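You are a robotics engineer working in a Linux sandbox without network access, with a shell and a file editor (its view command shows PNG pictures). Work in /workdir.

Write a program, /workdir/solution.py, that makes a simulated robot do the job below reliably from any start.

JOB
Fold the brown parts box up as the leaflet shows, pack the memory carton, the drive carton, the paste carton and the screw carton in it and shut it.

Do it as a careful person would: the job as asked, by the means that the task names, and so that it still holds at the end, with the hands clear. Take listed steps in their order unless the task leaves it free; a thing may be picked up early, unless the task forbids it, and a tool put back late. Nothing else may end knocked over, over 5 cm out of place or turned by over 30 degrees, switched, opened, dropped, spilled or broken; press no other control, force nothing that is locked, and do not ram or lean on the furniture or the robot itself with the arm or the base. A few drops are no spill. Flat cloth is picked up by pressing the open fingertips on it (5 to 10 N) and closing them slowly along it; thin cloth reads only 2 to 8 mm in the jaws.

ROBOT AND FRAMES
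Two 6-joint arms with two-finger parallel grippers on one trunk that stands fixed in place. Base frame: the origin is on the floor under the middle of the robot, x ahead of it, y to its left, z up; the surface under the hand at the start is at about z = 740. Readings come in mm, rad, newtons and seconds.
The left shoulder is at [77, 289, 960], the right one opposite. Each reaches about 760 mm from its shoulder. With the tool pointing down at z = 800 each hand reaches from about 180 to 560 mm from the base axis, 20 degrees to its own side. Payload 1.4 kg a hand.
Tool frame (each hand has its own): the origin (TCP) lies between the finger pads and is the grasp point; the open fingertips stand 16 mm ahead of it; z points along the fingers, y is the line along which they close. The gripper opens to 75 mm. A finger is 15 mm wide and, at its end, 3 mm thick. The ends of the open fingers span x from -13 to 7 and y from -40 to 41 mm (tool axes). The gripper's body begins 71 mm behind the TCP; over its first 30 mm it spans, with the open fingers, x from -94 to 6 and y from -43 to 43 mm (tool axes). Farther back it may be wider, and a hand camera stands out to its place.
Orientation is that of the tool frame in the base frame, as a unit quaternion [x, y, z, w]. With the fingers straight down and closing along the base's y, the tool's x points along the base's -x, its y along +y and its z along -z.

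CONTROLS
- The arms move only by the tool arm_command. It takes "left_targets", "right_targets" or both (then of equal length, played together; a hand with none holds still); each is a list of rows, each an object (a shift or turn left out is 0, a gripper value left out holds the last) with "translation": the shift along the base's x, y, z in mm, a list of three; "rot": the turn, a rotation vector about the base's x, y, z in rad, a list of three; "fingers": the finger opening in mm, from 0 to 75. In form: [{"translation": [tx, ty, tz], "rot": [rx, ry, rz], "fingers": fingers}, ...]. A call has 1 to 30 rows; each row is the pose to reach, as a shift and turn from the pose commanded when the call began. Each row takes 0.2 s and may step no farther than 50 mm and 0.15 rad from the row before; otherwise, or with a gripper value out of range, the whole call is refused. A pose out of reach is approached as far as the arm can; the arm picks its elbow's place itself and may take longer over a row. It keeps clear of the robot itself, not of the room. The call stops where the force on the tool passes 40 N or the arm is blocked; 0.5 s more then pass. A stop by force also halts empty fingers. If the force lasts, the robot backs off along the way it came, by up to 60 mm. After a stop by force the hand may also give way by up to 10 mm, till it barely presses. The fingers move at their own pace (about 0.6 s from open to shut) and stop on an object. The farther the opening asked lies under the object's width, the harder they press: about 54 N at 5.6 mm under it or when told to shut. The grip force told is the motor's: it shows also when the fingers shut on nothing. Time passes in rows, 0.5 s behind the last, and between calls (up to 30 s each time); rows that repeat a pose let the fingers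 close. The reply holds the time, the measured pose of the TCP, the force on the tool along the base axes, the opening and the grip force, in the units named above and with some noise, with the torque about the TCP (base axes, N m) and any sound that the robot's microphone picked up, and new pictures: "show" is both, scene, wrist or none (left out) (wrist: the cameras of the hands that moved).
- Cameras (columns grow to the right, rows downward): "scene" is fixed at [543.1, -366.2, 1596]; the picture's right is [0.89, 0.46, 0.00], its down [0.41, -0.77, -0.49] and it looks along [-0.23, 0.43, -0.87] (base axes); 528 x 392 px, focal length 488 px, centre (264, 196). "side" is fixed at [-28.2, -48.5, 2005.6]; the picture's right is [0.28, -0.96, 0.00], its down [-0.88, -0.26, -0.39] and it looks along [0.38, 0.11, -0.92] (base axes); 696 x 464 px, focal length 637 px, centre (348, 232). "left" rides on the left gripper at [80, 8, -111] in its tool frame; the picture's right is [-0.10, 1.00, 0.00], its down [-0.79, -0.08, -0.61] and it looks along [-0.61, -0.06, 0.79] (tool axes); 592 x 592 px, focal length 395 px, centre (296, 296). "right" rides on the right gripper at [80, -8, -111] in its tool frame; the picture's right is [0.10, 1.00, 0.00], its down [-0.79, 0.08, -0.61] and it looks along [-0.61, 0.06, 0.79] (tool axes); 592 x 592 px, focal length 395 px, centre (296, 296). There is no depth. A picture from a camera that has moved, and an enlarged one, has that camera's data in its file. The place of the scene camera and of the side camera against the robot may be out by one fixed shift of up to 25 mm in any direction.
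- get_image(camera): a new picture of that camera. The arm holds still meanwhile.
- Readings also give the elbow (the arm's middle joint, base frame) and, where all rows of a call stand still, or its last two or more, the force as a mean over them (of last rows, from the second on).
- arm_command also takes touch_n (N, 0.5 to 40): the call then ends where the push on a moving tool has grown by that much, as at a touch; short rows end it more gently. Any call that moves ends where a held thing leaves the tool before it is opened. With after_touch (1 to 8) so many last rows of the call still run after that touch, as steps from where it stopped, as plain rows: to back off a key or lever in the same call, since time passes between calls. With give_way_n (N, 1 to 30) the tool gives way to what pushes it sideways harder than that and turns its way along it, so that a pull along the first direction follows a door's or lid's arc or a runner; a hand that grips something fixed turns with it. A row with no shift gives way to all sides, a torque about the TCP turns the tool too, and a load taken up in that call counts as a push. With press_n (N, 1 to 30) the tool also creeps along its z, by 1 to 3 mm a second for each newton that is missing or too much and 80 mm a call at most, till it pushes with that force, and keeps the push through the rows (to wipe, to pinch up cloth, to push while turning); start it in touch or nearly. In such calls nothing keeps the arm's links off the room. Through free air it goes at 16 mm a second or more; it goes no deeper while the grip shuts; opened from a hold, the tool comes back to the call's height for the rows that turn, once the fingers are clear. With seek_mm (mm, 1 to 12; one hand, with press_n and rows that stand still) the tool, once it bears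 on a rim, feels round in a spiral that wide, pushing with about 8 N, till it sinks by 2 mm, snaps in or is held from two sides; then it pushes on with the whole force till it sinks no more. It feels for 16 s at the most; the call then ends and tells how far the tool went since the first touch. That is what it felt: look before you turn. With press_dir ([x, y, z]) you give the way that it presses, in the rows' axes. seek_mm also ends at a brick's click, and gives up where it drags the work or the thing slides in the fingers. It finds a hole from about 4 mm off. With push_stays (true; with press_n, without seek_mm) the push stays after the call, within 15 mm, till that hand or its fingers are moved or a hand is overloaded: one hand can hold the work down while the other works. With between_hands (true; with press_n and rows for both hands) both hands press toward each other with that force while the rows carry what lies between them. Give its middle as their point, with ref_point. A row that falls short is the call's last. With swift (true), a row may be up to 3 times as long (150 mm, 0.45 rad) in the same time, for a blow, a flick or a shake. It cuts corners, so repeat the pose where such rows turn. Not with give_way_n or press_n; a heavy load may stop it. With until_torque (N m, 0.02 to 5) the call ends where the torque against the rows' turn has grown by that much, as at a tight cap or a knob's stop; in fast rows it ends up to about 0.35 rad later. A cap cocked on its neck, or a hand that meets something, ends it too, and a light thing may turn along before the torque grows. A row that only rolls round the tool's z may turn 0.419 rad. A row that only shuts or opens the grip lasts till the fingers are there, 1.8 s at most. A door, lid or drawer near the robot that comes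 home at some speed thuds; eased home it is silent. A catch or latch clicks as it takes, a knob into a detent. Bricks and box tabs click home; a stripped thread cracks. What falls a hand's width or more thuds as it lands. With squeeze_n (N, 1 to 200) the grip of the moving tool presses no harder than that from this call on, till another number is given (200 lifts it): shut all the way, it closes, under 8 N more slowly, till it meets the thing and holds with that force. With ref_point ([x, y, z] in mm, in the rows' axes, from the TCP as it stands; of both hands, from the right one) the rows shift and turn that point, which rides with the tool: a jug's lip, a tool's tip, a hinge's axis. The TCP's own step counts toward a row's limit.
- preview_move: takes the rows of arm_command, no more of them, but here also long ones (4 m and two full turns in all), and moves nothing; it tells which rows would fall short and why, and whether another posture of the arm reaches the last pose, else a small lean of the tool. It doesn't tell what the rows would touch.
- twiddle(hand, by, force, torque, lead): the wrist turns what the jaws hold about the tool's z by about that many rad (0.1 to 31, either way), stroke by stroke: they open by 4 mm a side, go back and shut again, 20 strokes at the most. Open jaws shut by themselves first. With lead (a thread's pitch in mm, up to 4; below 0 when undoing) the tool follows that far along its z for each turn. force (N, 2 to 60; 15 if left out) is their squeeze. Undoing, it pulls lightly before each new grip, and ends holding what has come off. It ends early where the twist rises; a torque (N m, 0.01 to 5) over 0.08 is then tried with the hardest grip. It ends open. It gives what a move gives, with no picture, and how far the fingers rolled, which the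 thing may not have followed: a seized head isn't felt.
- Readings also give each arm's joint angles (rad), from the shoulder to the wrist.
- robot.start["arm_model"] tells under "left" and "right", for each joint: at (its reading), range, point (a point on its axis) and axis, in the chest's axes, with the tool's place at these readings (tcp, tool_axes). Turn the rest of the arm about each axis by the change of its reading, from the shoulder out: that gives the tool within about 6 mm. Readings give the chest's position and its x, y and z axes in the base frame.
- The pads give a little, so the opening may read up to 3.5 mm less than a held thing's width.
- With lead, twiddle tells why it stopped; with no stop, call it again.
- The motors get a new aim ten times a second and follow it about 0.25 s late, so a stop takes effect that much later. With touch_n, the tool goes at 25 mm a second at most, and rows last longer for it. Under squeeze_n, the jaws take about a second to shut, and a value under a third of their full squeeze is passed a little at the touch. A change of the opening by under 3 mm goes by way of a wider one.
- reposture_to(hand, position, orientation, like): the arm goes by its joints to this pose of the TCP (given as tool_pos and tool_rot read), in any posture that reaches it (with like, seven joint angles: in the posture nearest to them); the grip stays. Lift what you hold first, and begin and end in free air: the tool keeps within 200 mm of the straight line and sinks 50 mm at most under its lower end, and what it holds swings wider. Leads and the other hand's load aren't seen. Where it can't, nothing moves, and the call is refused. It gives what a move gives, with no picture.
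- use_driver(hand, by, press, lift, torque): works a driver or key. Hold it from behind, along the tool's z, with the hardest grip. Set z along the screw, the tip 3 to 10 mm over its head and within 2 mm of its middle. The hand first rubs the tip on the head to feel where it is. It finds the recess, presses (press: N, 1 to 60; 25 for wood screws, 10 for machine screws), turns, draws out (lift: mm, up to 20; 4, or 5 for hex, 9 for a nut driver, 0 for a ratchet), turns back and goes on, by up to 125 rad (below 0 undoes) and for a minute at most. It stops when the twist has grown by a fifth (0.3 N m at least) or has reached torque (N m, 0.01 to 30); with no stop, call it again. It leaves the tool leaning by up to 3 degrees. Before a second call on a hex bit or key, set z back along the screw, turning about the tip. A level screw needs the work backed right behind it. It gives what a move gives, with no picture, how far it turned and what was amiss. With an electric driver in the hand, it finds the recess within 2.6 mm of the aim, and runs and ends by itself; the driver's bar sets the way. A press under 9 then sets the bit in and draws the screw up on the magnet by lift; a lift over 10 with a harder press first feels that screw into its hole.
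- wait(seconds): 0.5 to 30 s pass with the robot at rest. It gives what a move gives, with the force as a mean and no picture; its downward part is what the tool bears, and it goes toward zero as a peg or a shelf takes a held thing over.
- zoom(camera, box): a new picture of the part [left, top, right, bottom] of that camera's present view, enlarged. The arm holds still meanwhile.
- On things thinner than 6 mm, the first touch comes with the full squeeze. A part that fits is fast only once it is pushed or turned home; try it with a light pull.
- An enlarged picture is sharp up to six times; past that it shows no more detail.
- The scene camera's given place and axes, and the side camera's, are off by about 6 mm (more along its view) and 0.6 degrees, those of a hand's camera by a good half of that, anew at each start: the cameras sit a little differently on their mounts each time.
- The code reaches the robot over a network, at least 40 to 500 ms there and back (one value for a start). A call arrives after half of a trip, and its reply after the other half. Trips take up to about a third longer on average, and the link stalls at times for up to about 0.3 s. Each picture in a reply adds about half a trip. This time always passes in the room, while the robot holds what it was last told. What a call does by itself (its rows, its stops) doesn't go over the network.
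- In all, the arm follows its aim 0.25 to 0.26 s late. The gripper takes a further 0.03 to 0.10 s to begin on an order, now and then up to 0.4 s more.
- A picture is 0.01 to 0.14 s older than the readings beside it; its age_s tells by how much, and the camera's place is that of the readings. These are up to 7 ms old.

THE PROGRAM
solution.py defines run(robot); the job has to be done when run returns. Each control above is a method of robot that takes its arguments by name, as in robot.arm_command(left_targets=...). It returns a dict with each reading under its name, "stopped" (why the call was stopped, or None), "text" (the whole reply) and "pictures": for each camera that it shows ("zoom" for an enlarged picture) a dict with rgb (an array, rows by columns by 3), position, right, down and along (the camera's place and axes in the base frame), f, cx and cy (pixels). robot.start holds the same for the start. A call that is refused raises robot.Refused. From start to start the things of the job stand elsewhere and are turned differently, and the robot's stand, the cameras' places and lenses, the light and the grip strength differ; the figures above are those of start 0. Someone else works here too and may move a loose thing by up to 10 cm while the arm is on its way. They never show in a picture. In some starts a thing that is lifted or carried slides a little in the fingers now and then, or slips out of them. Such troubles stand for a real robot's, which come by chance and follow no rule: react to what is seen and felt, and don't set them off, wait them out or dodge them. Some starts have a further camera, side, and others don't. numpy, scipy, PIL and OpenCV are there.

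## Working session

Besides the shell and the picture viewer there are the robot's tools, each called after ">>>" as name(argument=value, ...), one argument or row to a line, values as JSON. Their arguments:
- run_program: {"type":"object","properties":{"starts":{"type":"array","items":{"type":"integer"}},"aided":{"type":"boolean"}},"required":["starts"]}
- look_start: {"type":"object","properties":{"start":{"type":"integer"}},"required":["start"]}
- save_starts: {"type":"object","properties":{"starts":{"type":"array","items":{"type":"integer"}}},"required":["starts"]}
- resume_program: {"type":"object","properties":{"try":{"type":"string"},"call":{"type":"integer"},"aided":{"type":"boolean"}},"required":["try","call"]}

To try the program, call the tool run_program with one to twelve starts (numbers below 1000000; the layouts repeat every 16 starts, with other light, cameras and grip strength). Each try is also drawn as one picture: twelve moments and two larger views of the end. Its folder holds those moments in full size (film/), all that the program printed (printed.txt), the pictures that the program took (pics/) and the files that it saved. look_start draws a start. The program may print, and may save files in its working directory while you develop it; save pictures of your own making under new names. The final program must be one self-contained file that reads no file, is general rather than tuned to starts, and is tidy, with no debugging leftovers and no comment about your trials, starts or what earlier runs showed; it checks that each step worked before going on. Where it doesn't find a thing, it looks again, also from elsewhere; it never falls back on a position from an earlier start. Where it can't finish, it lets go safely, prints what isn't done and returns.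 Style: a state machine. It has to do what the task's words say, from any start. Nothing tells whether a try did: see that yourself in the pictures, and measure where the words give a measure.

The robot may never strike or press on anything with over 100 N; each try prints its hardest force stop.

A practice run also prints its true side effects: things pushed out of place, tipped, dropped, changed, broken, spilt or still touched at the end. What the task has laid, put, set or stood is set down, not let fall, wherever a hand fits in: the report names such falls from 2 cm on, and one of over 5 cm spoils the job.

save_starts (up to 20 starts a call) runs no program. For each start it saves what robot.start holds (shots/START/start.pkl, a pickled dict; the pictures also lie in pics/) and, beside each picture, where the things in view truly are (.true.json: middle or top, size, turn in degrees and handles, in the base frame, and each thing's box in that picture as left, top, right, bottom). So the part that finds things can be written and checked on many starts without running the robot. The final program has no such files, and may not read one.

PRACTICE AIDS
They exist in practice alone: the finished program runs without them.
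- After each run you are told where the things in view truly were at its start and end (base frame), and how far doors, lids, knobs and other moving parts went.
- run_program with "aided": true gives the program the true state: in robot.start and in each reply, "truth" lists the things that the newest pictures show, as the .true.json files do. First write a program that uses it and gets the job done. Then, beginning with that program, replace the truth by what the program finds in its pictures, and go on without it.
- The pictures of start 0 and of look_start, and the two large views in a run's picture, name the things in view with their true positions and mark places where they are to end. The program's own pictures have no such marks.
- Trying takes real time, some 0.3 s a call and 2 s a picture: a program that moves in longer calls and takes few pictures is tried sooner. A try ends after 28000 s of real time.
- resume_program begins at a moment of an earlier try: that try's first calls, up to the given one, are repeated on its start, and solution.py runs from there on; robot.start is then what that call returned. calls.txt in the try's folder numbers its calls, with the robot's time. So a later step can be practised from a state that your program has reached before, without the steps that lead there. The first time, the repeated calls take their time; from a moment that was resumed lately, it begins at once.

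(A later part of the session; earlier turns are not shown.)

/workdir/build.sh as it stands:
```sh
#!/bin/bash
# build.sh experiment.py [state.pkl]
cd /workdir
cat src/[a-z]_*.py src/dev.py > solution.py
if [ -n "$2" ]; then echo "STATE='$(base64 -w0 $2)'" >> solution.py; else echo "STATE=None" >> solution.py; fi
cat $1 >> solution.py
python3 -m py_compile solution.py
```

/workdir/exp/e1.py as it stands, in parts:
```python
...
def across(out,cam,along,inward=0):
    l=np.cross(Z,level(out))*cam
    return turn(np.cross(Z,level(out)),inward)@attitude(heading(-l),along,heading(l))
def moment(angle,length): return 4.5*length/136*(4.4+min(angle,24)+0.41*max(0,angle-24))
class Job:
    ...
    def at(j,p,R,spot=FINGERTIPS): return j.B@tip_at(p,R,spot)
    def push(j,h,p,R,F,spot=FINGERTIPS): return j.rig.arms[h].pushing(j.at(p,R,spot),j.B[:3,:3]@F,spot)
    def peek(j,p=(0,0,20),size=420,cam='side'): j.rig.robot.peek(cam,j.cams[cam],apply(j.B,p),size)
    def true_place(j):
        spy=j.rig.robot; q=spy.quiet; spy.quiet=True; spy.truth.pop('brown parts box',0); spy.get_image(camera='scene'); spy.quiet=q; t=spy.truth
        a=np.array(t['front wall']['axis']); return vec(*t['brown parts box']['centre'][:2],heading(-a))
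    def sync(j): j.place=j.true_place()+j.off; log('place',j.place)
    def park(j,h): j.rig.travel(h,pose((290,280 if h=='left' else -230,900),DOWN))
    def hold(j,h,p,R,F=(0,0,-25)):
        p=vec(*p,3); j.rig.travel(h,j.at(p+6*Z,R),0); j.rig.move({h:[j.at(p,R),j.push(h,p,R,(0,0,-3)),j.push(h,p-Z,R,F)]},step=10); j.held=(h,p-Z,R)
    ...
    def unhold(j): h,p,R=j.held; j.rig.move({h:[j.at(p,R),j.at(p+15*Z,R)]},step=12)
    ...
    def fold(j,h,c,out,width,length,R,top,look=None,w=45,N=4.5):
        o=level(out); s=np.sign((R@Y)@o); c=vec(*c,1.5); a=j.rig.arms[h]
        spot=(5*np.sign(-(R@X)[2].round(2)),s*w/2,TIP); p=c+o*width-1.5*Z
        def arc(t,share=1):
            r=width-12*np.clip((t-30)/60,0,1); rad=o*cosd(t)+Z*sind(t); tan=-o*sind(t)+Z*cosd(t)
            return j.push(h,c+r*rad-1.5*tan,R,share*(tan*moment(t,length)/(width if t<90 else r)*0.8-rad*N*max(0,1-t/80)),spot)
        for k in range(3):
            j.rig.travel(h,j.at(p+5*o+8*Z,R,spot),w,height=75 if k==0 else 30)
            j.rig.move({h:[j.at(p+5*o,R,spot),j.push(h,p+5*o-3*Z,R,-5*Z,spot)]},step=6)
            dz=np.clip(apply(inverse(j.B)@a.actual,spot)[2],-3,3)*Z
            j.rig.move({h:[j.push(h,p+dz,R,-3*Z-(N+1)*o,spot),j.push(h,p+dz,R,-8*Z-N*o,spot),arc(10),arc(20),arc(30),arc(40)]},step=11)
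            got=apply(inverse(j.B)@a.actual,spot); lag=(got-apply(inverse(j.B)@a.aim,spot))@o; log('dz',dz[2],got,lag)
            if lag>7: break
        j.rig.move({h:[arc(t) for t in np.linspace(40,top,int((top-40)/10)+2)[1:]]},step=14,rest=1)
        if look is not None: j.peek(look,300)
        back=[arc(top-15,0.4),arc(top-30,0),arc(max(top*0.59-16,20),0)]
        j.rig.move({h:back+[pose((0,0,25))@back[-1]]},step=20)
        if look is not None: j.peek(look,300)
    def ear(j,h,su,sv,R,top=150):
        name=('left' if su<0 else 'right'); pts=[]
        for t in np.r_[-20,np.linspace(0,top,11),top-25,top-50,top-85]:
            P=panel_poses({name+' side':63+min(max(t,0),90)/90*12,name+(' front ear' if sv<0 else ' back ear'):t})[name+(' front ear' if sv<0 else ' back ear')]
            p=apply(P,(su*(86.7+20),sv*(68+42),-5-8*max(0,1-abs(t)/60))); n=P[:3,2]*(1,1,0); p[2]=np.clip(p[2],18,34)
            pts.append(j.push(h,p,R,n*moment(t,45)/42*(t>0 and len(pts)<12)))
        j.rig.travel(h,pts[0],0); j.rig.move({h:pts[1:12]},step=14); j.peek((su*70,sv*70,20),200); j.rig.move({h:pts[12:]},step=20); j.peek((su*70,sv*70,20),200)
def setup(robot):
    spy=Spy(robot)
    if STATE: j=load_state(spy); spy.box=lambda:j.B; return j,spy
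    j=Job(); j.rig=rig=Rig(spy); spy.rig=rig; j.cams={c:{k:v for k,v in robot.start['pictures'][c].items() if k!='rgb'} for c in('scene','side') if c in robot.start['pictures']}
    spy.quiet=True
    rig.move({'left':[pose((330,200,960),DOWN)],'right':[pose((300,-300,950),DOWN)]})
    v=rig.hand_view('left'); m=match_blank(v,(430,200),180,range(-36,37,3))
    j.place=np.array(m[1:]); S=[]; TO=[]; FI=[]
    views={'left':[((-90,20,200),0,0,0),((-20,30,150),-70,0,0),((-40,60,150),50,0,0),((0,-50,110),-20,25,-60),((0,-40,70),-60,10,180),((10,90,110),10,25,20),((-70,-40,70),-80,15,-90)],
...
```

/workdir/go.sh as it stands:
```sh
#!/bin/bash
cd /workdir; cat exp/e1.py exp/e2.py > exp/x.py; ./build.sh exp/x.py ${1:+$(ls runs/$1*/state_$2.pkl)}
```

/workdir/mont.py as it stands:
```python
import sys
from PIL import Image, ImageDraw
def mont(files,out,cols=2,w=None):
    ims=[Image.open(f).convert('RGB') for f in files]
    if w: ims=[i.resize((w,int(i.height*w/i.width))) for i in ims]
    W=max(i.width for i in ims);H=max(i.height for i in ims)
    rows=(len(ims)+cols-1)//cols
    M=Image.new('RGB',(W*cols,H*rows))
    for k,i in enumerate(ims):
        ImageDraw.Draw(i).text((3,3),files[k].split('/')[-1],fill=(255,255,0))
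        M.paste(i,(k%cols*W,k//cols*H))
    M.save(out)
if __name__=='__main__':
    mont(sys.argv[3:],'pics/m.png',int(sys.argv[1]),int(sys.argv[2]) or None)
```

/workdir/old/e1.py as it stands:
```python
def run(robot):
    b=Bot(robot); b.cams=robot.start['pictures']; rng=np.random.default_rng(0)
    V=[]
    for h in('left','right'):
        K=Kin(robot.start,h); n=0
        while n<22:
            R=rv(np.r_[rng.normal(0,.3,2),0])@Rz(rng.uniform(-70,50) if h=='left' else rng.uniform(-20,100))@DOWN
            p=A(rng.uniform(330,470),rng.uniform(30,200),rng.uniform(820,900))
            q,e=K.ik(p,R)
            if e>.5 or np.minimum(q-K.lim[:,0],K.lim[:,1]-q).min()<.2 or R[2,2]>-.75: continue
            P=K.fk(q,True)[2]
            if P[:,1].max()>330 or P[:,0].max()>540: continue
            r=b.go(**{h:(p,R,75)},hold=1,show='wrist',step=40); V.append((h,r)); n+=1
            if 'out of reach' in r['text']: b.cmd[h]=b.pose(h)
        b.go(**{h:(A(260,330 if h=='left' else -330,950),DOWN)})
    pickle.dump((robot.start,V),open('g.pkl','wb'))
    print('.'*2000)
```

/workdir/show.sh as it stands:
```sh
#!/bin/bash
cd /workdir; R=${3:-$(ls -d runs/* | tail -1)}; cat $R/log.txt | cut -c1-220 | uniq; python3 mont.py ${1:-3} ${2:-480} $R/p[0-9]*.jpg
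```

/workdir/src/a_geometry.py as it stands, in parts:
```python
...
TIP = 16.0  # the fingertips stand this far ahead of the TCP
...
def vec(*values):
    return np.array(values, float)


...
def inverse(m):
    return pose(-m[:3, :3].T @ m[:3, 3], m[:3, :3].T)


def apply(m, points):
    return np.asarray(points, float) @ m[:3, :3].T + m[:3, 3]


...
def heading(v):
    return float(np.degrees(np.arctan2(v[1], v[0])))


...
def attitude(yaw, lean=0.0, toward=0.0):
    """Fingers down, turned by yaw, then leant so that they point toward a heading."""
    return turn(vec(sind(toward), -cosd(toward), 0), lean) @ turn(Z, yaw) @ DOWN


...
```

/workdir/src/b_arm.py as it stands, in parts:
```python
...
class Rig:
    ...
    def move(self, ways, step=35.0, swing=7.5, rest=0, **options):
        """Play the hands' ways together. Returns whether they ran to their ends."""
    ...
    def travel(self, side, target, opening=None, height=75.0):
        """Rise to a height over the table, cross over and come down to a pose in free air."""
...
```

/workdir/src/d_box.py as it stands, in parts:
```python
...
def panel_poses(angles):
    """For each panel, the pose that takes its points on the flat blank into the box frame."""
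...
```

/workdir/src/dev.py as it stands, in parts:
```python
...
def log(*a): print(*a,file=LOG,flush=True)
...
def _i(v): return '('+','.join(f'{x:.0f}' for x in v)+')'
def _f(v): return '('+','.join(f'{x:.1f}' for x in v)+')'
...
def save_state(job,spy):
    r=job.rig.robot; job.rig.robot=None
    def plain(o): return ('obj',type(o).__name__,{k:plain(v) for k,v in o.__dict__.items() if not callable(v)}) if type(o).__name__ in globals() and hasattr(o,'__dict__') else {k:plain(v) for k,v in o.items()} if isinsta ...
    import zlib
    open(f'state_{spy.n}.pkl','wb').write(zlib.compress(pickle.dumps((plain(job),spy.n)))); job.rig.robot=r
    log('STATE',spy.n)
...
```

>>> resume_program(
  try="runs/026_start3",
  call=88,
  aided=true,
)

```text
start 3: the program ran to its end; ended at 219 s after 43 calls; force stops 0; side effects: parcel is still touched; picture: runs/030_start3/film.png
truly, at the start (base frame, mm): brown parts box middle [459.0, 149.0, 741.0], turned -1.0 degrees; memory carton middle [562.0, -151.0, 749.0], turned 95.0 degrees; brown parts box inside top [459.0, 151.0, 743.0], turned -1.0 degrees; drive carton middle [674.0, -203.0, 749.0], turned 27.0 degrees; paste carton middle [597.0, -272.0, 750.0], turned 3.0 degrees; screw carton middle [416.0, -141.0, 750.0], turned 48.0 degrees; yellow tray middle [455.0, -330.0, 752.0], turned -90.0 degrees; brown parts box left side middle [347.0, 151.0, 741.0], turned to -0.0 degrees (shut 90.0, open 0.0); brown parts box left front ear middle [346.0, 53.0, 741.0], turned to -0.0 degrees (shut 90.0, open 0.0); thumb screw middle [433.0, -440.0, 789.0], turned -90.0 degrees; brown parts box left back ear middle [349.0, 247.0, 741.0], turned to 0.0 degrees (shut 90.0, open 0.0); brown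 parts box front wall middle [457.0, 53.0, 741.0], turned to -0.0 degrees (shut 90.0, open 0.0); thumb screw middle [517.0, -440.0, 789.0], turned -90.0 degrees; brown parts box inner wall middle [457.0, -2.0, 741.0], turned to 0.0 degrees (shut 90.0, open 0.0); brown parts box wall top middle [457.0, 25.0, 741.0], turned to -0.0 degrees (shut 90.0, open 0.0); cracked fan middle [565.0, -335.0, 747.0], turned -82.0 degrees
truly, at the end (base frame, mm): brown parts box middle [448.0, 152.0, 741.0], turned 3.0 degrees; memory carton middle [562.0, -151.0, 749.0], turned 95.0 degrees; brown parts box inside top [448.0, 154.0, 743.0], turned 3.0 degrees; drive carton middle [674.0, -203.0, 749.0], turned 27.0 degrees; paste carton middle [597.0, -272.0, 750.0], turned 3.0 degrees; screw carton middle [416.0, -141.0, 750.0], turned 48.0 degrees; brown parts box back wall middle [443.0, 248.0, 741.0], turned to 0.2 degrees (shut 90.0, open 0.0); brown parts box left side middle [348.0, 146.0, 762.0], turned to 55.3 degrees (shut 90.0, open 0.0); brown parts box left back ear middle [343.0, 242.0, 762.0], turned to 0.1 degrees (shut 90.0, open 0.0); brown parts box left front ear middle [376.0, 73.0, 778.0], turned to 78.3 degrees (shut 90.0, open 0.0); brown parts box right side middle [559.0, 158.0, 742.0], turned to 0.2 degrees (shut 90.0, open 0.0); brown parts box front wall middle [454.0, 59.0, 753.0], turned to 27.7 degrees (shut 90.0, open 0.0); brown parts box right back ear middle [554.0, 254.0, 742.0], turned to 0.1 degrees (shut 90.0, open 0.0); brown parts box lid middle [438.0, 339.0, 742.0], turned to -0.2 degrees (shut 90.0, open 0.0); brown parts box wall top middle [455.0, 34.0, 766.0], turned to 1.4 degrees (shut 90.0, open 0.0); brown parts box left lid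 wing middle [337.0, 336.0, 742.0], turned to 0.0 degrees (shut 90.0, open 0.0)
truly, parts that move: brown parts box left side turns from 90 (shut) to 0 (open) degrees: -0 at the start, -0 to 63.1 on the way, 55.3 at the end; brown parts box left front ear turns from 90 (shut) to 0 (open) degrees: -0 at the start, -3.3 to 154 on the way, 78.3 at the end; brown parts box left back ear turns from 90 (shut) to 0 (open) degrees: 0 at the start, 0 to 0.1 on the way, 0.1 at the end; brown parts box front wall turns from 90 (shut) to 0 (open) degrees: -0 at the start, -0 to 61.3 on the way, 27.7 at the end; brown parts box inner wall turns from 90 (shut) to 0 (open) degrees: 0 at the start, 0 to 8.5 on the way, 1.4 at the end; brown parts box wall top turns from 90 (shut) to 0 (open) degrees: -0 at the start, -0 to 9.5 on the way, 1.4 at the end; brown parts box left lid wing turns from 90 (shut) to 0 (open) degrees: 0 at the start, 0 to 0 on the way, 0 at the end; brown parts box back wall turns from 90 (shut) to 0 (open) degrees: -0 at the start, -0 to 0.2 on the way, 0.2 at the end
```

```bash
cd /workdir; ./show.sh 3 400
```

```text
 #89 144s r tip(-29.6,-51.8,10.3) lag(0,-2,1) F(0,0,2) g0.0
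 #90 147s r tip(-33.2,-57.6,-4.7) lag(-5,40,42) F(-3,-0,25) g0.0
 #91 151s l tip(120.3,41.3,13.8) lag(2,1,1) F(4,-0,-1) g45.1
 #92 152s l tip(117.3,41.5,4.6) lag(1,-3,8) F(6,1,9) g45.0
 #93 155s l tip(84.0,42.0,34.8) lag(1,0,-2) F(10,0,-1) g45.1
dz -0.5132888559700461 [105.5  46.7  28.1] 1.0058447132264519
 #94 156s l tip(119.5,41.5,13.9) lag(1,1,1) F(6,0,-1) g45.1
 #95 158s l tip(117.5,40.3,4.5) lag(1,-4,7) F(-4,1,8) g45.0
 #96 160s l tip(82.8,42.2,34.8) lag(-0,1,-2) F(11,-1,-2) g45.1
dz -0.6647339128669607 [104.3  46.9  28. ] -0.188992192857242
 #97 162s l tip(118.9,40.7,14.6) lag(0,0,2) F(-9,-0,1) g45.1
 #98 163s l tip(117.0,39.7,4.4) lag(1,-4,7) F(-6,0,8) g45.0
 #99 166s l tip(81.8,42.1,35.7) lag(-1,1,-1) F(11,1,-2) g45.1
dz -0.7073954000679663 [103.3  46.9  28.8] -1.2653079696180072
 #100 168s l tip(14.9,44.6,38.0) lag(-1,-1,-2) F(5,0,-1) g45.1
 #101 T LS=63 (444,150,741,1,0)
 #102 170s l tip(93.3,40.3,63.9) lag(1,-0,-2) F(10,-1,-2) g45.1
 #103 T LS=63 (444,150,741,1,0)
 #104 174s l tip(-152.4,130.9,143.5) lag(0,-1,-1) F(4,0,-1) g45.1
 #105 176s r tip(-30.8,-49.9,15.1) lag(-1,0,-2) F(1,0,-2) g0.0
 #106 180s r tip(-152.5,-376.2,144.9) lag(1,2,1) F(3,1,0) g0.0
place [442.9 150.2   0.7]
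 #108 182s l tip(-18.7,36.0,11.2) lag(1,1,2) F(-2,0,2) g0.0
 #109 184s l tip(-19.3,37.0,0.4) lag(-9,-23,28) F(2,1,20) g0.0
 #110 187s r tip(-131.8,-104.9,20.7) lag(-12,-2,2) F(-3,-0,6) g0.0
 #111 191s r tip(-73.3,-31.9,30.7) lag(2,0,2) F(-2,-3,1) g0.0
 #112 T LS=55 LF=154 (448,152,741,3,0)
 #113 192s r tip(-60.0,-92.3,30.2) lag(-0,-1,-1) F(4,4,-1) g0.0
 #114 T LS=55 LF=78 (448,152,741,3,0)
 #115 195s r tip(119.3,-104.7,20.8) lag(1,-1,3) F(-3,-2,2) g0.0
 #116 199s r tip(77.4,-28.6,37.8) lag(0,0,4) F(-8,-5,1) g0.0
 #117 T LS=55 LF=78 (448,152,741,3,0)
 #118 200s r tip(59.6,-93.1,29.0) lag(0,-1,-3) F(7,5,-2) g0.0
 #119 T LS=55 LF=78 (448,152,741,3,0)
 #120 204s r tip(-159.2,-376.7,144.4) lag(-2,2,0) F(4,1,0) g0.0
place [445.9 152.2   3.5]
STATE 121
 #122 207s r tip(-10.9,-153.9,15.8) lag(-0,1,2) F(-2,-1,2) g45.3
 #123 209s r tip(-13.8,-155.9,4.5) lag(7,5,10) F(-0,1,10) g45.1
 #124 212s r tip(-14.3,-129.2,65.0) lag(-4,-13,-8) F(2,-4,-4) g45.4
dz -0.8844377004983457 [ -18.4 -151.3   59.9] 13.788369311615355
 #125 214s r tip(-10.7,-81.5,96.5) lag(-1,-9,-1) F(-4,-7,1) g45.4
 #126 T LS=55 LF=78 FW=61 WT=9 IW=8 (448,152,741,3,0)
 #127 216s r tip(-11.2,-141.4,71.7) lag(-0,0,-2) F(-1,0,-2) g45.3
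 #128 T LS=55 LF=78 FW=28 (448,152,741,3,0)
 #129 219s r tip(-179.7,-374.0,144.3) lag(-1,-2,0) F(1,1,-0) g45.3
 #130 T LS=55 LF=78 FW=28 (448,152,741,3,0)
place [445.9 152.2   3.5]
STATE 131
```

View /workdir/pics/m.png

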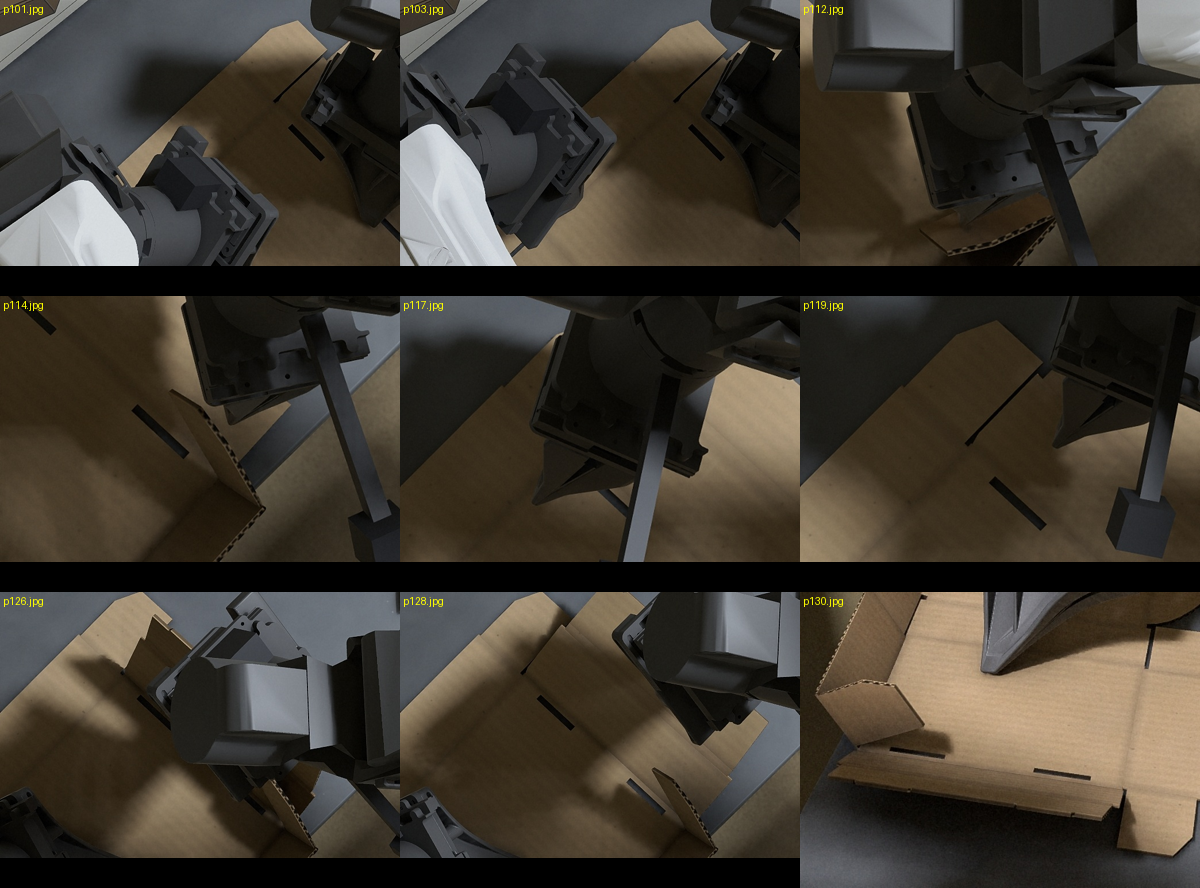

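```bash
cd /workdir; cat > exp/e2.py <<'E'
def run(robot):
    j,spy=setup(robot); rig=j.rig; spy.quiet=True
    j.hold('right',(-35,-45),attitude(20,45,90),(3,0,-28))
    h='left'; a=rig.arms[h]; o=X
    def ang():
        spy.truth.pop('right side',0); j.peek((115,50,10),90,'side')
        return spy.truth.get('right side',{}).get('now')
    for cam,al,inw,N,gap,step in ((1,-30,6.5,4.5,5,1.5),(1,-30,6.5,3,5,1.5),(1,-30,6.5,6.5,5,1.5),(1,-30,6.5,4.5,5,3),(1,-30,6.5,4.5,9,1.5),(1,-30,4,4.5,5,1.5),(1,-30,9,4.5,5,1.5),(1,-20,6,4.5,5,1.5),(-1,30,6.5,4.5,5,1.5),(-1,30,6.5,4.5,5,3),(1,-30,6.5,2,5,1.5)):
      try:
        R=across(0,cam,al,inw); w=45; s=np.sign((R@Y)@o); spot=(5*np.sign(-(R@X)[2].round(2)),s*w/2,TIP); p=vec(135.5,48,0)
        rig.travel(h,j.at(p+gap*o+8*Z,R,spot),w,height=20); a0=ang()
        rig.move({h:[j.at(p+gap*o,R,spot),j.push(h,p+gap*o-3*Z,R,-5*Z,spot)]},step=6)
        s0=apply(inverse(j.B)@a.actual,spot); p[2]=s0[2]
        rig.move({h:[j.push(h,p,R,-6*Z-N*o,spot)]},step=10); s1=apply(inverse(j.B)@a.actual,spot); F=a.force
        rig.move({h:[j.push(h,p+9*Z,R,-N*o,spot)]},step=step); s2=apply(inverse(j.B)@a.actual,spot)
        log(cam,al,inw,N,gap,step,_f(s0),_f(s1),_i(F),_f(s2),a0,ang())
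        rig.move({h:[j.at(p+9*Z+3*o,R,spot),j.at(p+20*Z,R,spot),j.at(p+20*Z-10*o,R,spot),j.push(h,p-10*o,R,-5*Z,spot),j.at(p+15*Z-10*o,R,spot)]},step=15)
        j.place=j.true_place()+j.off
      except Trouble as e: log(e)
E
./go.sh 026_start3 88
```

```text
(no output)
```

>>> resume_program(
  try="runs/026_start3",
  call=88,
  aided=true,
)

```text
start 3: the program ran to its end; ended at 248 s after 82 calls; force stops 0; side effects: parcel is still touched; picture: runs/031_start3/film.png
truly, at the start (base frame, mm): brown parts box middle [459.0, 149.0, 741.0], turned -1.0 degrees; memory carton middle [562.0, -151.0, 749.0], turned 95.0 degrees; brown parts box inside top [459.0, 151.0, 743.0], turned -1.0 degrees; drive carton middle [674.0, -203.0, 749.0], turned 27.0 degrees; paste carton middle [597.0, -272.0, 750.0], turned 3.0 degrees; screw carton middle [416.0, -141.0, 750.0], turned 48.0 degrees; yellow tray middle [455.0, -330.0, 752.0], turned -90.0 degrees; brown parts box left side middle [347.0, 151.0, 741.0], turned to -0.0 degrees (shut 90.0, open 0.0); brown parts box left front ear middle [346.0, 53.0, 741.0], turned to -0.0 degrees (shut 90.0, open 0.0); thumb screw middle [433.0, -440.0, 789.0], turned -90.0 degrees; brown parts box left back ear middle [349.0, 247.0, 741.0], turned to 0.0 degrees (shut 90.0, open 0.0); brown parts box front wall middle [457.0, 53.0, 741.0], turned to -0.0 degrees (shut 90.0, open 0.0); thumb screw middle [517.0, -440.0, 789.0], turned -90.0 degrees; brown parts box inner wall middle [457.0, -2.0, 741.0], turned to 0.0 degrees (shut 90.0, open 0.0); brown parts box wall top middle [457.0, 25.0, 741.0], turned to -0.0 degrees (shut 90.0, open 0.0); cracked fan middle [565.0, -335.0, 747.0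], turned -82.0 degrees
truly, at the end (base frame, mm): brown parts box middle [443.0, 150.0, 741.0], turned 2.0 degrees; memory carton middle [562.0, -151.0, 749.0], turned 95.0 degrees; brown parts box inside top [443.0, 152.0, 743.0], turned 2.0 degrees; drive carton middle [674.0, -203.0, 749.0], turned 27.0 degrees; paste carton middle [597.0, -272.0, 750.0], turned 3.0 degrees; screw carton middle [416.0, -141.0, 750.0], turned 48.0 degrees; brown parts box front wall middle [446.0, 54.0, 742.0], turned to 0.4 degrees (shut 90.0, open 0.0); brown parts box right back ear middle [551.0, 250.0, 742.0], turned to 0.8 degrees (shut 90.0, open 0.0); brown parts box right side middle [554.0, 154.0, 741.0], turned to -0.0 degrees (shut 90.0, open 0.0); brown parts box left front ear middle [349.0, 49.0, 763.0], turned to -0.1 degrees (shut 90.0, open 0.0); brown parts box wall top middle [447.0, 26.0, 742.0], turned to 0.1 degrees (shut 90.0, open 0.0); brown parts box left side middle [345.0, 147.0, 763.0], turned to 63.0 degrees (shut 90.0, open 0.0); brown parts box inner wall middle [448.0, -1.0, 742.0], turned to -0.0 degrees (shut 90.0, open 0.0); brown parts box back wall middle [440.0, 246.0, 741.0], turned to 0.0 degrees (shut 90.0, open 0.0); brown parts box right lid wing middle [537.0, 344.0, 742.0], turned to 0.0 degrees (shut 90.0, open 0.0); brown parts box right front ear middle [557.0, 57.0, 742.0], turned to 0.5 degrees (shut 90.0, open 0.0)
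truly, parts that move: brown parts box left side turns from 90 (shut) to 0 (open) degrees: -0 at the start, -0 to 63.1 on the way, 63 at the end; brown parts box left front ear turns from 90 (shut) to 0 (open) degrees: -0 at the start, -0.1 to -0 on the way, -0.1 at the end; brown parts box left back ear turns from 90 (shut) to 0 (open) degrees: 0 at the start, 0 to 0.1 on the way, 0.1 at the end; brown parts box front wall turns from 90 (shut) to 0 (open) degrees: -0 at the start, -0 to 0.5 on the way, 0.4 at the end; brown parts box inner wall turns from 90 (shut) to 0 (open) degrees: 0 at the start, 0 to 0 on the way, -0 at the end; brown parts box wall top turns from 90 (shut) to 0 (open) degrees: -0 at the start, -0 to 0.1 on the way, 0.1 at the end; brown parts box left lid wing turns from 90 (shut) to 0 (open) degrees: 0 at the start, 0 to 0 on the way, 0 at the end; brown parts box back wall turns from 90 (shut) to 0 (open) degrees: -0 at the start, -0 to -0 on the way, 0 at the end
```

```bash
cd /workdir; ./show.sh 5 300
```

```text
1 -30 6.5 4.5 5 1.5 (140.2,49.4,-0.7) (137.0,49.1,-0.9) (9,1,8) (132.8,49.3,4.9) 0.0 3.7
1 -30 6.5 3 5 1.5 (140.3,48.9,-0.3) (137.0,47.4,-0.4) (9,0,7) (133.6,47.7,5.2) -0.0 3.7
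1 -30 6.5 6.5 5 1.5 (141.7,48.1,-0.2) (131.7,48.4,-0.5) (-3,0,7) (130.3,50.2,5.9) -0.0 4.7
1 -30 6.5 4.5 5 3 (140.0,47.8,-0.3) (136.5,47.2,-0.3) (12,-1,5) (131.9,47.5,6.2) -0.0 4.7
1 -30 6.5 4.5 9 1.5 (144.3,48.5,0.0) (140.1,47.0,-0.5) (10,-0,7) (132.2,48.5,5.6) -0.0 4.5
1 -30 4 4.5 5 1.5 (139.4,48.4,-0.7) (134.1,48.2,-1.0) (-3,-0,5) (131.9,48.4,4.2) -0.0 3.1
the left hand can't reach [559. 205. 774.]
1 -20 6 4.5 5 1.5 (139.8,47.8,-0.7) (136.8,47.7,-0.7) (10,-1,7) (132.4,47.6,5.8) -0.0 5.2
-1 30 6.5 4.5 5 1.5 (139.7,48.3,-1.3) (137.2,47.1,-1.2) (12,0,5) (133.2,49.1,4.4) -0.0 4.3
-1 30 6.5 4.5 5 3 (140.2,49.4,-1.3) (137.7,49.1,-1.6) (11,2,6) (132.6,49.5,5.2) -0.0 4.6
1 -30 6.5 2 5 1.5 (139.8,48.3,-0.7) (137.4,48.4,-0.6) (-6,0,6) (123.4,49.4,5.8) -0.0 0.8
```

```bash
cd /workdir; python3 - <<'E'
s=open('exp/e1.py').read()
s=s.replace("""            j.rig.move({h:[j.push(h,p+dz,R,-3*Z-(N+1)*o,spot),j.push(h,p+dz,R,-8*Z-N*o,spot),arc(10),arc(20),arc(30),arc(40)]},step=11)
""","""            j.rig.move({h:[j.push(h,p+dz,R,-6*Z-N*o,spot)]},step=10)
            j.rig.move({h:[j.push(h,p+dz+7*Z,R,-N*o,spot)]},step=2)
            j.rig.move({h:[arc(15),arc(28),arc(40)]},step=11)
""").replace("N=4.5","N=5")
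s=s.replace("def setup",'''    def roll(j,h,u,R,w=50,look=True):
        s=np.sign((R@Y)[1]); spot=(3,s*(w/2+1.5),TIP); a=j.rig.arms[h]
        def pt(fw,T,extra=0):
            P=panel_poses({'front wall':fw,'wall top':T/2,'inner wall':T/2})['inner wall']
            edge=apply(P,(u,-172.7,0)); face=apply(P,(u,-127.5-34,0)); k=np.clip((fw+T-70)/40,0,1)
            p=(1-k)*(edge-vec(0,4+extra,12))+k*face
            top=apply(P,(u,-124,1.5)); r=p-top; Fv=0 if extra else 4*min(1,fw/80)
            Fz=0 if T<45 else np.clip((Fv*r[2]-moment(T/2,165))/max(r[1],20),-14,0)
            return j.push(h,p,R,(0,Fv,Fz),spot)
        j.rig.travel(h,pt(20,0,8),w)
        for part in ([(30,3),(45,10),(60,17),(75,28),(88,42),(91,55)],[(91,70),(91,85),(91,100)],[(91,115),(91,135)]):
            j.rig.move({h:[pt(*x) for x in part]},step=14)
            if look: j.peek((-40,-70,25),200,'side')
        j.rig.move({h:[(j.push(h,(u,-55,28),R,(0,3,-8)),34),(j.push(h,(u,-67,24),R,(0,4,-2)),8),0,0]},step=4)
        j.peek((-40,-70,25),200,'side')
        j.rig.move({h:[j.at((u,-68,24),R),30,30,j.at((u,-68,70),R)]},step=10)
def setup''')
s=s.replace("j.rig.move({h:pts[1:12]},step=14); j.peek((su*70,sv*70,20),200); j.rig.move({h:pts[12:]},step=20); j.peek((su*70,sv*70,20),200)","j.rig.move({h:pts[1:]},step=14)")
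open('exp/e1.py','w').write(s)
open('exp/e2.py','w').write('''def run(robot):
    j,spy=setup(robot); rig=j.rig; spy.quiet=True
    j.hold('right',(-30,-50),attitude(20,45,90),(4,0,-26))
    j.fold('left',(86.7,45),0,48.8,136,across(0,1,-30,6.5),117)
    j.park('left'); j.unhold(); j.park('right'); j.sync(); save_state(j,spy)
    j.hold('left',(-20,35),attitude(-20,45,-90),(0,-2,-22))
    j.ear('right',-1,-1,attitude(-30,15,60))
    j.ear('right',1,-1,attitude(-60,25,60))
    j.park('right'); j.sync(); save_state(j,spy)
    j.fold('right',(-15,-71.5),-90,101,172,across(-90,-1,-35,6.5),70,N=4)
    j.park('right'); spy.quiet=False; j.peek((0,-60,20),250,'scene'); j.sync(); save_state(j,spy)
    j.roll('right',-15,across(-90,-1,-35,0))
    j.park('right'); j.peek((0,-60,20),250,'scene'); j.sync(); save_state(j,spy)
''')
E
./go.sh 026_start3 88
```

```text
(no output)
```

>>> resume_program(
  try="runs/026_start3",
  call=88,
  aided=true,
)

```text
start 3: the program crashed; ended at 185 s after 23 calls; force stops 0; side effects: none; picture: runs/032_start3/film.png
truly, at the start (base frame, mm): brown parts box middle [459.0, 149.0, 741.0], turned -1.0 degrees; memory carton middle [562.0, -151.0, 749.0], turned 95.0 degrees; brown parts box inside top [459.0, 151.0, 743.0], turned -1.0 degrees; drive carton middle [674.0, -203.0, 749.0], turned 27.0 degrees; paste carton middle [597.0, -272.0, 750.0], turned 3.0 degrees; screw carton middle [416.0, -141.0, 750.0], turned 48.0 degrees; yellow tray middle [455.0, -330.0, 752.0], turned -90.0 degrees; brown parts box left side middle [347.0, 151.0, 741.0], turned to -0.0 degrees (shut 90.0, open 0.0); brown parts box left front ear middle [346.0, 53.0, 741.0], turned to -0.0 degrees (shut 90.0, open 0.0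); thumb screw middle [433.0, -440.0, 789.0], turned -90.0 degrees; brown parts box left back ear middle [349.0, 247.0, 741.0], turned to 0.0 degrees (shut 90.0, open 0.0); brown parts box front wall middle [457.0, 53.0, 741.0], turned to -0.0 degrees (shut 90.0, open 0.0); thumb screw middle [517.0, -440.0, 789.0], turned -90.0 degrees; brown parts box inner wall middle [457.0, -2.0, 741.0], turned to 0.0 degrees (shut 90.0, open 0.0); brown parts box wall top middle [457.0, 25.0, 741.0], turned to -0.0 degrees (shut 90.0, open 0.0); cracked fan middle [565.0, -335.0, 747.0], turned -82.0 degrees
truly, at the end (base frame, mm): brown parts box middle [445.0, 151.0, 742.0], turned 1.0 degrees; memory carton middle [562.0, -151.0, 749.0], turned 95.0 degrees; brown parts box inside top [445.0, 152.0, 743.0], turned 1.0 degrees; drive carton middle [674.0, -203.0, 749.0], turned 27.0 degrees; paste carton middle [597.0, -272.0, 750.0], turned 3.0 degrees; screw carton middle [416.0, -141.0, 750.0], turned 48.0 degrees; brown parts box left back ear middle [345.0, 244.0, 763.0], turned to 0.1 degrees (shut 90.0, open 0.0); brown parts box left lid wing middle [340.0, 339.0, 742.0], turned to 0.0 degrees (shut 90.0, open 0.0); brown parts box left side middle [347.0, 149.0, 763.0], turned to 63.0 degrees (shut 90.0, open 0.0); brown parts box back wall middle [443.0, 247.0, 742.0], turned to -0.0 degrees (shut 90.0, open 0.0); brown parts box lid middle [441.0, 338.0, 742.0], turned to 0.0 degrees (shut 90.0, open 0.0); yellow tray middle [455.0, -330.0, 752.0], turned -90.0 degrees; brown parts box lid flap middle [439.0, 424.0, 742.0], turned to -0.0 degrees (shut 90.0, open 0.0); brown parts box left front ear middle [349.0, 51.0, 763.0], turned to -0.1 degrees (shut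 90.0, open 0.0); thumb screw middle [433.0, -440.0, 789.0], turned -90.0 degrees; brown parts box right lid wing middle [541.0, 343.0, 742.0], turned to 0.0 degrees (shut 90.0, open 0.0)
truly, parts that move: brown parts box left side turns from 90 (shut) to 0 (open) degrees: -0 at the start, -0 to 63.1 on the way, 63 at the end; brown parts box left front ear turns from 90 (shut) to 0 (open) degrees: -0 at the start, -0.1 to -0 on the way, -0.1 at the end; brown parts box left back ear turns from 90 (shut) to 0 (open) degrees: 0 at the start, 0 to 0.1 on the way, 0.1 at the end; brown parts box front wall turns from 90 (shut) to 0 (open) degrees: -0 at the start, -0 to 0.5 on the way, 0.5 at the end; brown parts box inner wall turns from 90 (shut) to 0 (open) degrees: 0 at the start, 0 to 0 on the way, -0 at the end; brown parts box wall top turns from 90 (shut) to 0 (open) degrees: -0 at the start, -0 to 0.1 on the way, 0.1 at the end; brown parts box left lid wing turns from 90 (shut) to 0 (open) degrees: 0 at the start, 0 to 0 on the way, 0 at the end; brown parts box back wall turns from 90 (shut) to 0 (open) degrees: -0 at the start, -0 to -0 on the way, -0 at the end
Traceback (most recent call last):
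  File "solution.py", line 815, in run
    j.park('left'); j.unhold(); j.park('right'); j.sync(); save_state(j,spy)
                                                 ~~~~~~^^
  File "solution.py", line 718, in sync
    def sync(j): j.place=j.true_place()+j.off; log('place',j.place)
                         ~~~~~~~~~~~~^^
  File "solution.py", line 717, in true_place
    a=np.array(t['front wall']['axis']); return vec(*t['brown parts box']['centre'][:2],heading(-a))
               ~^^^^^^^^^^^^^^
KeyError: 'front wall'
```

```bash
cd /workdir; ./show.sh 3 480
```

```text
dz -0.7274280559735189 [104.5  47.9  27.5] 1.099520766220266
dz -0.4891869209088284 [105.4  47.1  26.7] 2.076955626022581
dz -0.19819288867206453 [105.   46.8  27.6] 1.6811494148897168Traceback (most recent call last):
  File "/workdir/mont.py", line 14, in <module>
    mont(sys.argv[3:],'pics/m.png',int(sys.argv[1]),int(sys.argv[2]) or None)
    ~~~~^^^^^^^^^^^^^^^^^^^^^^^^^^^^^^^^^^^^^^^^^^^^^^^^^^^^^^^^^^^^^^^^^^^^^
  File "/workdir/mont.py", line 4, in mont
    ims=[Image.open(f).convert('RGB') for f in files]
         ~~~~~~~~~~^^^
    fp = builtins.open(filename, "rb")
FileNotFoundError: [Errno 2] No such file or directory: 'runs/032_start3/p[0-9]*.jpg'
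```

View /workdir/pics/m.png

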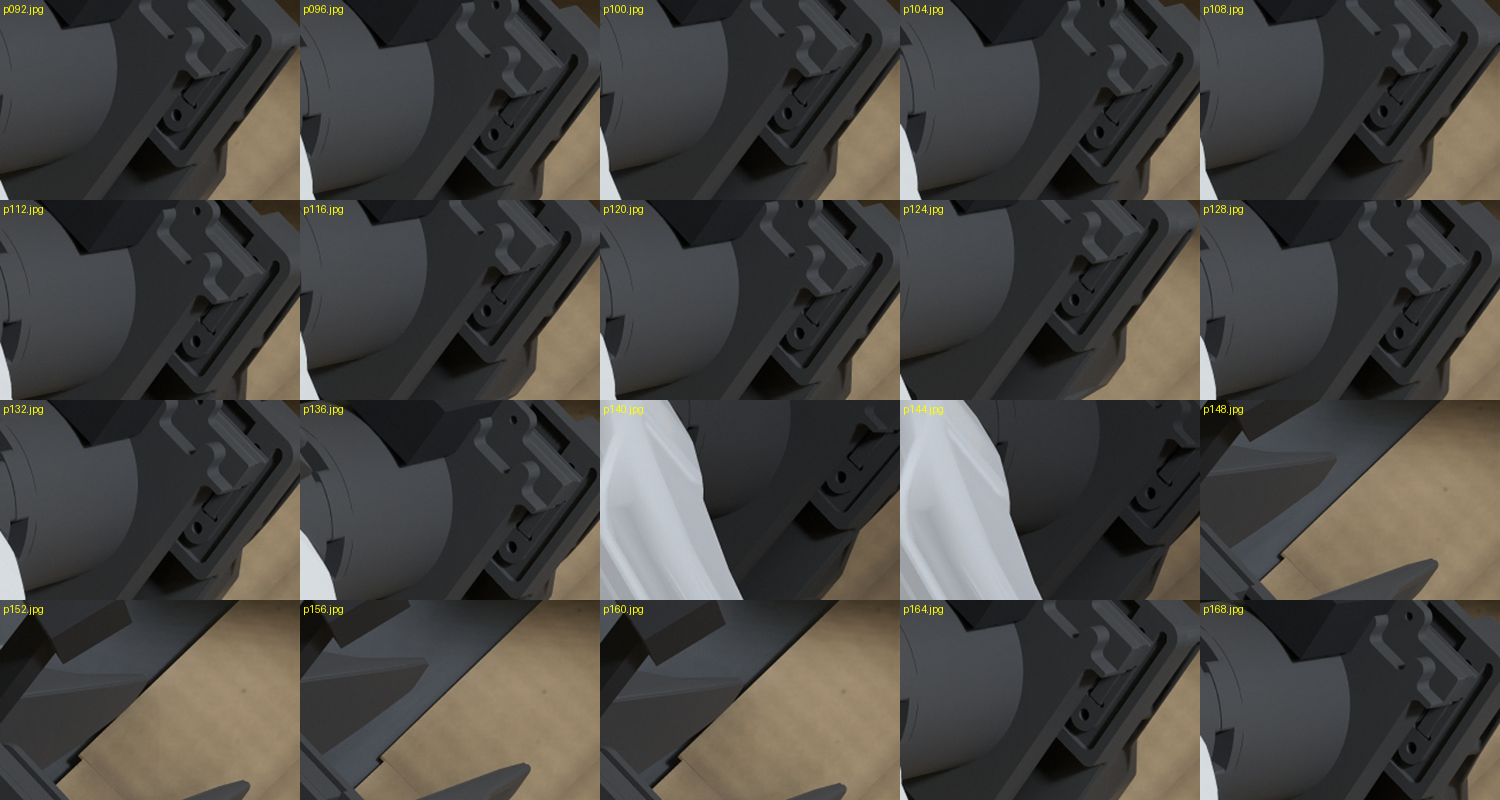

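```bash
cd /workdir; sed -i 's/^cd \/workdir; R=/cd \/workdir; rm -f pics\/m.png; R=/' show.sh
python3 - <<'E'
s=open('exp/e1.py').read()
s=s.replace("a=np.array(t['front wall']['axis']); return vec(*t['brown parts box']['centre'][:2],heading(-a))","a=[np.array(x['axis']) for x in spy.last['truth'] if x['name'].endswith(('wall','box lid','wall top','lid flap'))]; return vec(*t['brown parts box']['centre'][:2],heading(a[0]*np.sign(a[0][0])) if a else t['brown parts box']['yaw'])")
open('exp/e1.py','w').write(s)
E
cp exp/e2.py exp/keep.py
cat > exp/e2.py <<'E'
def run(robot):
    j,spy=setup(robot); rig=j.rig; spy.quiet=True
    j.hold('right',(-30,-50),attitude(20,45,90),(4,0,-26))
    h='left'; a=rig.arms[h]; o=X
    def ang():
        spy.truth.pop('right side',0); j.peek((115,50,10),90,'side'); t=spy.truth
        return t.get('right side',{}).get('now'),t['right back ear']['centre'][2]-740,t['right back ear']['pivot'][2]-740
    for cam,al,inw,N,gap,step in ((-1,30,6.5,5,5,2),):
        R=across(0,cam,al,inw); w=45; s=np.sign((R@Y)@o); spot=(5*np.sign(-(R@X)[2].round(2)),s*w/2,TIP); p=vec(135.5,45,0)
        rig.travel(h,j.at(p+gap*o+8*Z,R,spot),w,height=20)
        rig.move({h:[j.at(p+gap*o,R,spot),j.push(h,p+gap*o-3*Z,R,-5*Z,spot)]},step=6)
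        s0=apply(inverse(j.B)@a.actual,spot); p[2]=s0[2]
        rig.move({h:[j.push(h,p,R,-6*Z-N*o,spot)]},step=10)
        for z in (7,12,17,22):
            rig.move({h:[j.push(h,p+z*Z-o*z*z/100,R,-N*o,spot)]},step=step); s2=apply(inverse(j.B)@a.actual,spot)
            log(z,_f(s2),ang())
E
./go.sh 026_start3 88
```

```text
(no output)
```

>>> resume_program(
  try="runs/026_start3",
  call=88,
  aided=true,
)

```text
start 3: the program ran to its end; ended at 160 s after 13 calls; force stops 0; side effects: parcel is still touched; picture: runs/033_start3/film.png
truly, at the start (base frame, mm): brown parts box middle [459.0, 149.0, 741.0], turned -1.0 degrees; memory carton middle [562.0, -151.0, 749.0], turned 95.0 degrees; brown parts box inside top [459.0, 151.0, 743.0], turned -1.0 degrees; drive carton middle [674.0, -203.0, 749.0], turned 27.0 degrees; paste carton middle [597.0, -272.0, 750.0], turned 3.0 degrees; screw carton middle [416.0, -141.0, 750.0], turned 48.0 degrees; yellow tray middle [455.0, -330.0, 752.0], turned -90.0 degrees; brown parts box left side middle [347.0, 151.0, 741.0], turned to -0.0 degrees (shut 90.0, open 0.0); brown parts box left front ear middle [346.0, 53.0, 741.0], turned to -0.0 degrees (shut 90.0, open 0.0); thumb screw middle [433.0, -440.0, 789.0], turned -90.0 degrees; brown parts box left back ear middle [349.0, 247.0, 741.0], turned to 0.0 degrees (shut 90.0, open 0.0); brown parts box front wall middle [457.0, 53.0, 741.0], turned to -0.0 degrees (shut 90.0, open 0.0); thumb screw middle [517.0, -440.0, 789.0], turned -90.0 degrees; brown parts box inner wall middle [457.0, -2.0, 741.0], turned to 0.0 degrees (shut 90.0, open 0.0); brown parts box wall top middle [457.0, 25.0, 741.0], turned to -0.0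 degrees (shut 90.0, open 0.0); cracked fan middle [565.0, -335.0, 747.0], turned -82.0 degrees
truly, at the end (base frame, mm): brown parts box middle [444.0, 150.0, 741.0], turned 1.0 degrees; memory carton middle [562.0, -151.0, 749.0], turned 95.0 degrees; brown parts box inside top [444.0, 152.0, 743.0], turned 1.0 degrees; drive carton middle [674.0, -203.0, 749.0], turned 27.0 degrees; paste carton middle [597.0, -272.0, 750.0], turned 3.0 degrees; screw carton middle [416.0, -141.0, 750.0], turned 48.0 degrees; brown parts box front wall middle [446.0, 54.0, 742.0], turned to 0.5 degrees (shut 90.0, open 0.0); brown parts box right side middle [555.0, 152.0, 741.0], turned to -0.0 degrees (shut 90.0, open 0.0); brown parts box right back ear middle [553.0, 248.0, 742.0], turned to 0.1 degrees (shut 90.0, open 0.0); brown parts box wall top middle [446.0, 26.0, 742.0], turned to 0.1 degrees (shut 90.0, open 0.0); brown parts box left front ear middle [348.0, 50.0, 763.0], turned to -0.1 degrees (shut 90.0, open 0.0); brown parts box inner wall middle [447.0, -2.0, 742.0], turned to -0.0 degrees (shut 90.0, open 0.0); brown parts box left side middle [346.0, 148.0, 763.0], turned to 63.0 degrees (shut 90.0, open 0.0); brown parts box back wall middle [442.0, 246.0, 742.0], turned to 0.0 degrees (shut 90.0, open 0.0); brown parts box right front ear middle [557.0, 55.0, 742.0], turned to 0.5 degrees (shut 90.0, open 0.0); brown parts box right lid wing middle [540.0, 342.0, 742.0], turned to 0.0 degrees (shut 90.0, open 0.0)
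truly, parts that move: brown parts box left side turns from 90 (shut) to 0 (open) degrees: -0 at the start, -0 to 63.1 on the way, 63 at the end; brown parts box left front ear turns from 90 (shut) to 0 (open) degrees: -0 at the start, -0.1 to -0 on the way, -0.1 at the end; brown parts box left back ear turns from 90 (shut) to 0 (open) degrees: 0 at the start, 0 to 0.1 on the way, 0.1 at the end; brown parts box front wall turns from 90 (shut) to 0 (open) degrees: -0 at the start, -0 to 0.5 on the way, 0.5 at the end; brown parts box inner wall turns from 90 (shut) to 0 (open) degrees: 0 at the start, 0 to 0 on the way, -0 at the end; brown parts box wall top turns from 90 (shut) to 0 (open) degrees: -0 at the start, -0 to 0.1 on the way, 0.1 at the end; brown parts box left lid wing turns from 90 (shut) to 0 (open) degrees: 0 at the start, 0 to 0 on the way, 0 at the end; brown parts box back wall turns from 90 (shut) to 0 (open) degrees: -0 at the start, -0 to -0 on the way, 0 at the end
```

```bash
cd /workdir; ./show.sh 4 350
```

```text
7 (132.6,45.3,3.1) (1.8, 2.0, 2.0)
12 (132.1,46.0,6.2) (5.5, 4.0, 4.0)
17 (130.8,47.4,9.9) (9.7, 6.0, 6.0)
22 (112.8,46.7,14.8) (-0.0, 2.0, 2.0)
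```

View /workdir/pics/m.png

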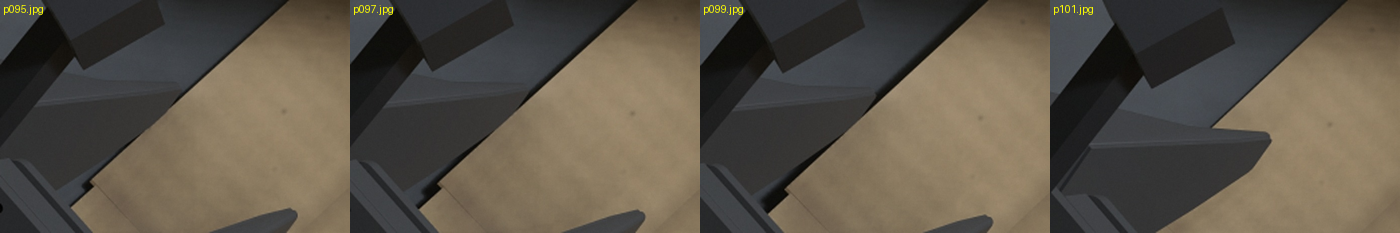

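```bash
cd /workdir; cat > exp/e2.py <<'E'
def run(robot):
    j,spy=setup(robot); rig=j.rig; spy.quiet=True
    j.hold('right',(-30,-50),attitude(20,45,90),(4,0,-26))
    h='left'; a=rig.arms[h]; o=X
    def ang():
        spy.truth.pop('right side',0); j.peek((115,50,10),90,'side'); t=spy.truth
        return t.get('right side',{}).get('now')
    for N,z1,z2,t2 in ((7,7,7,0),(7,10,10,0),(7,13,13,0),(7,16,16,0),(7,15,7,0),(7,15,5,0),(7,15,3,0),(7,6,6,1)):
        R=across(0,-1,30,6.5); w=45; s=np.sign((R@Y)@o); spot=(5*np.sign(-(R@X)[2].round(2)),s*w/2,TIP); p=vec(135.5,45,0); gap=5
        rig.travel(h,j.at(p+gap*o+8*Z,R,spot),w,height=20)
        rig.move({h:[j.at(p+gap*o,R,spot),j.push(h,p+gap*o-3*Z,R,-5*Z,spot)]},step=6)
        s0=apply(inverse(j.B)@a.actual,spot); p[2]=s0[2]
        rig.move({h:[j.push(h,p,R,-6*Z-5*o,spot)]},step=10); out=[]
        for z in (z1,z2)[:1+(z1!=z2)]:
            rig.move({h:[j.push(h,p+z*Z-o*z*z/100,R,-N*o+0.5*Z,spot)]},step=2.5); s2=apply(inverse(j.B)@a.actual,spot)
            out+=[z,round(s2[2]-s0[2],1),ang()]
        rig.move({h:[j.at(p+z*Z+7*o,R,spot)]},step=10)
        log(*out,'rest',ang())
        if t2:
            rig.move({h:[j.push(h,p+gap*o-2*Z,R,-4*Z,spot),j.push(h,p,R,-6*Z-5*o,spot)]},step=8)
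            rig.move({h:[j.push(h,p+7*Z,R,-5*o,spot)]},step=2.5)
            rig.move({h:[j.push(h,p+28*Z-8*o,R,-5*o+Z,spot)]},step=8); log(ang())
        else: rig.move({h:[j.at(p+20*Z+3*o,R,spot),j.at(p+20*Z-10*o,R,spot),j.push(h,p-10*o,R,-5*Z,spot),j.at(p+15*Z-10*o,R,spot)]},step=15)
        j.place=j.true_place()+j.off
E
./go.sh 026_start3 88
```

```text
(no output)
```

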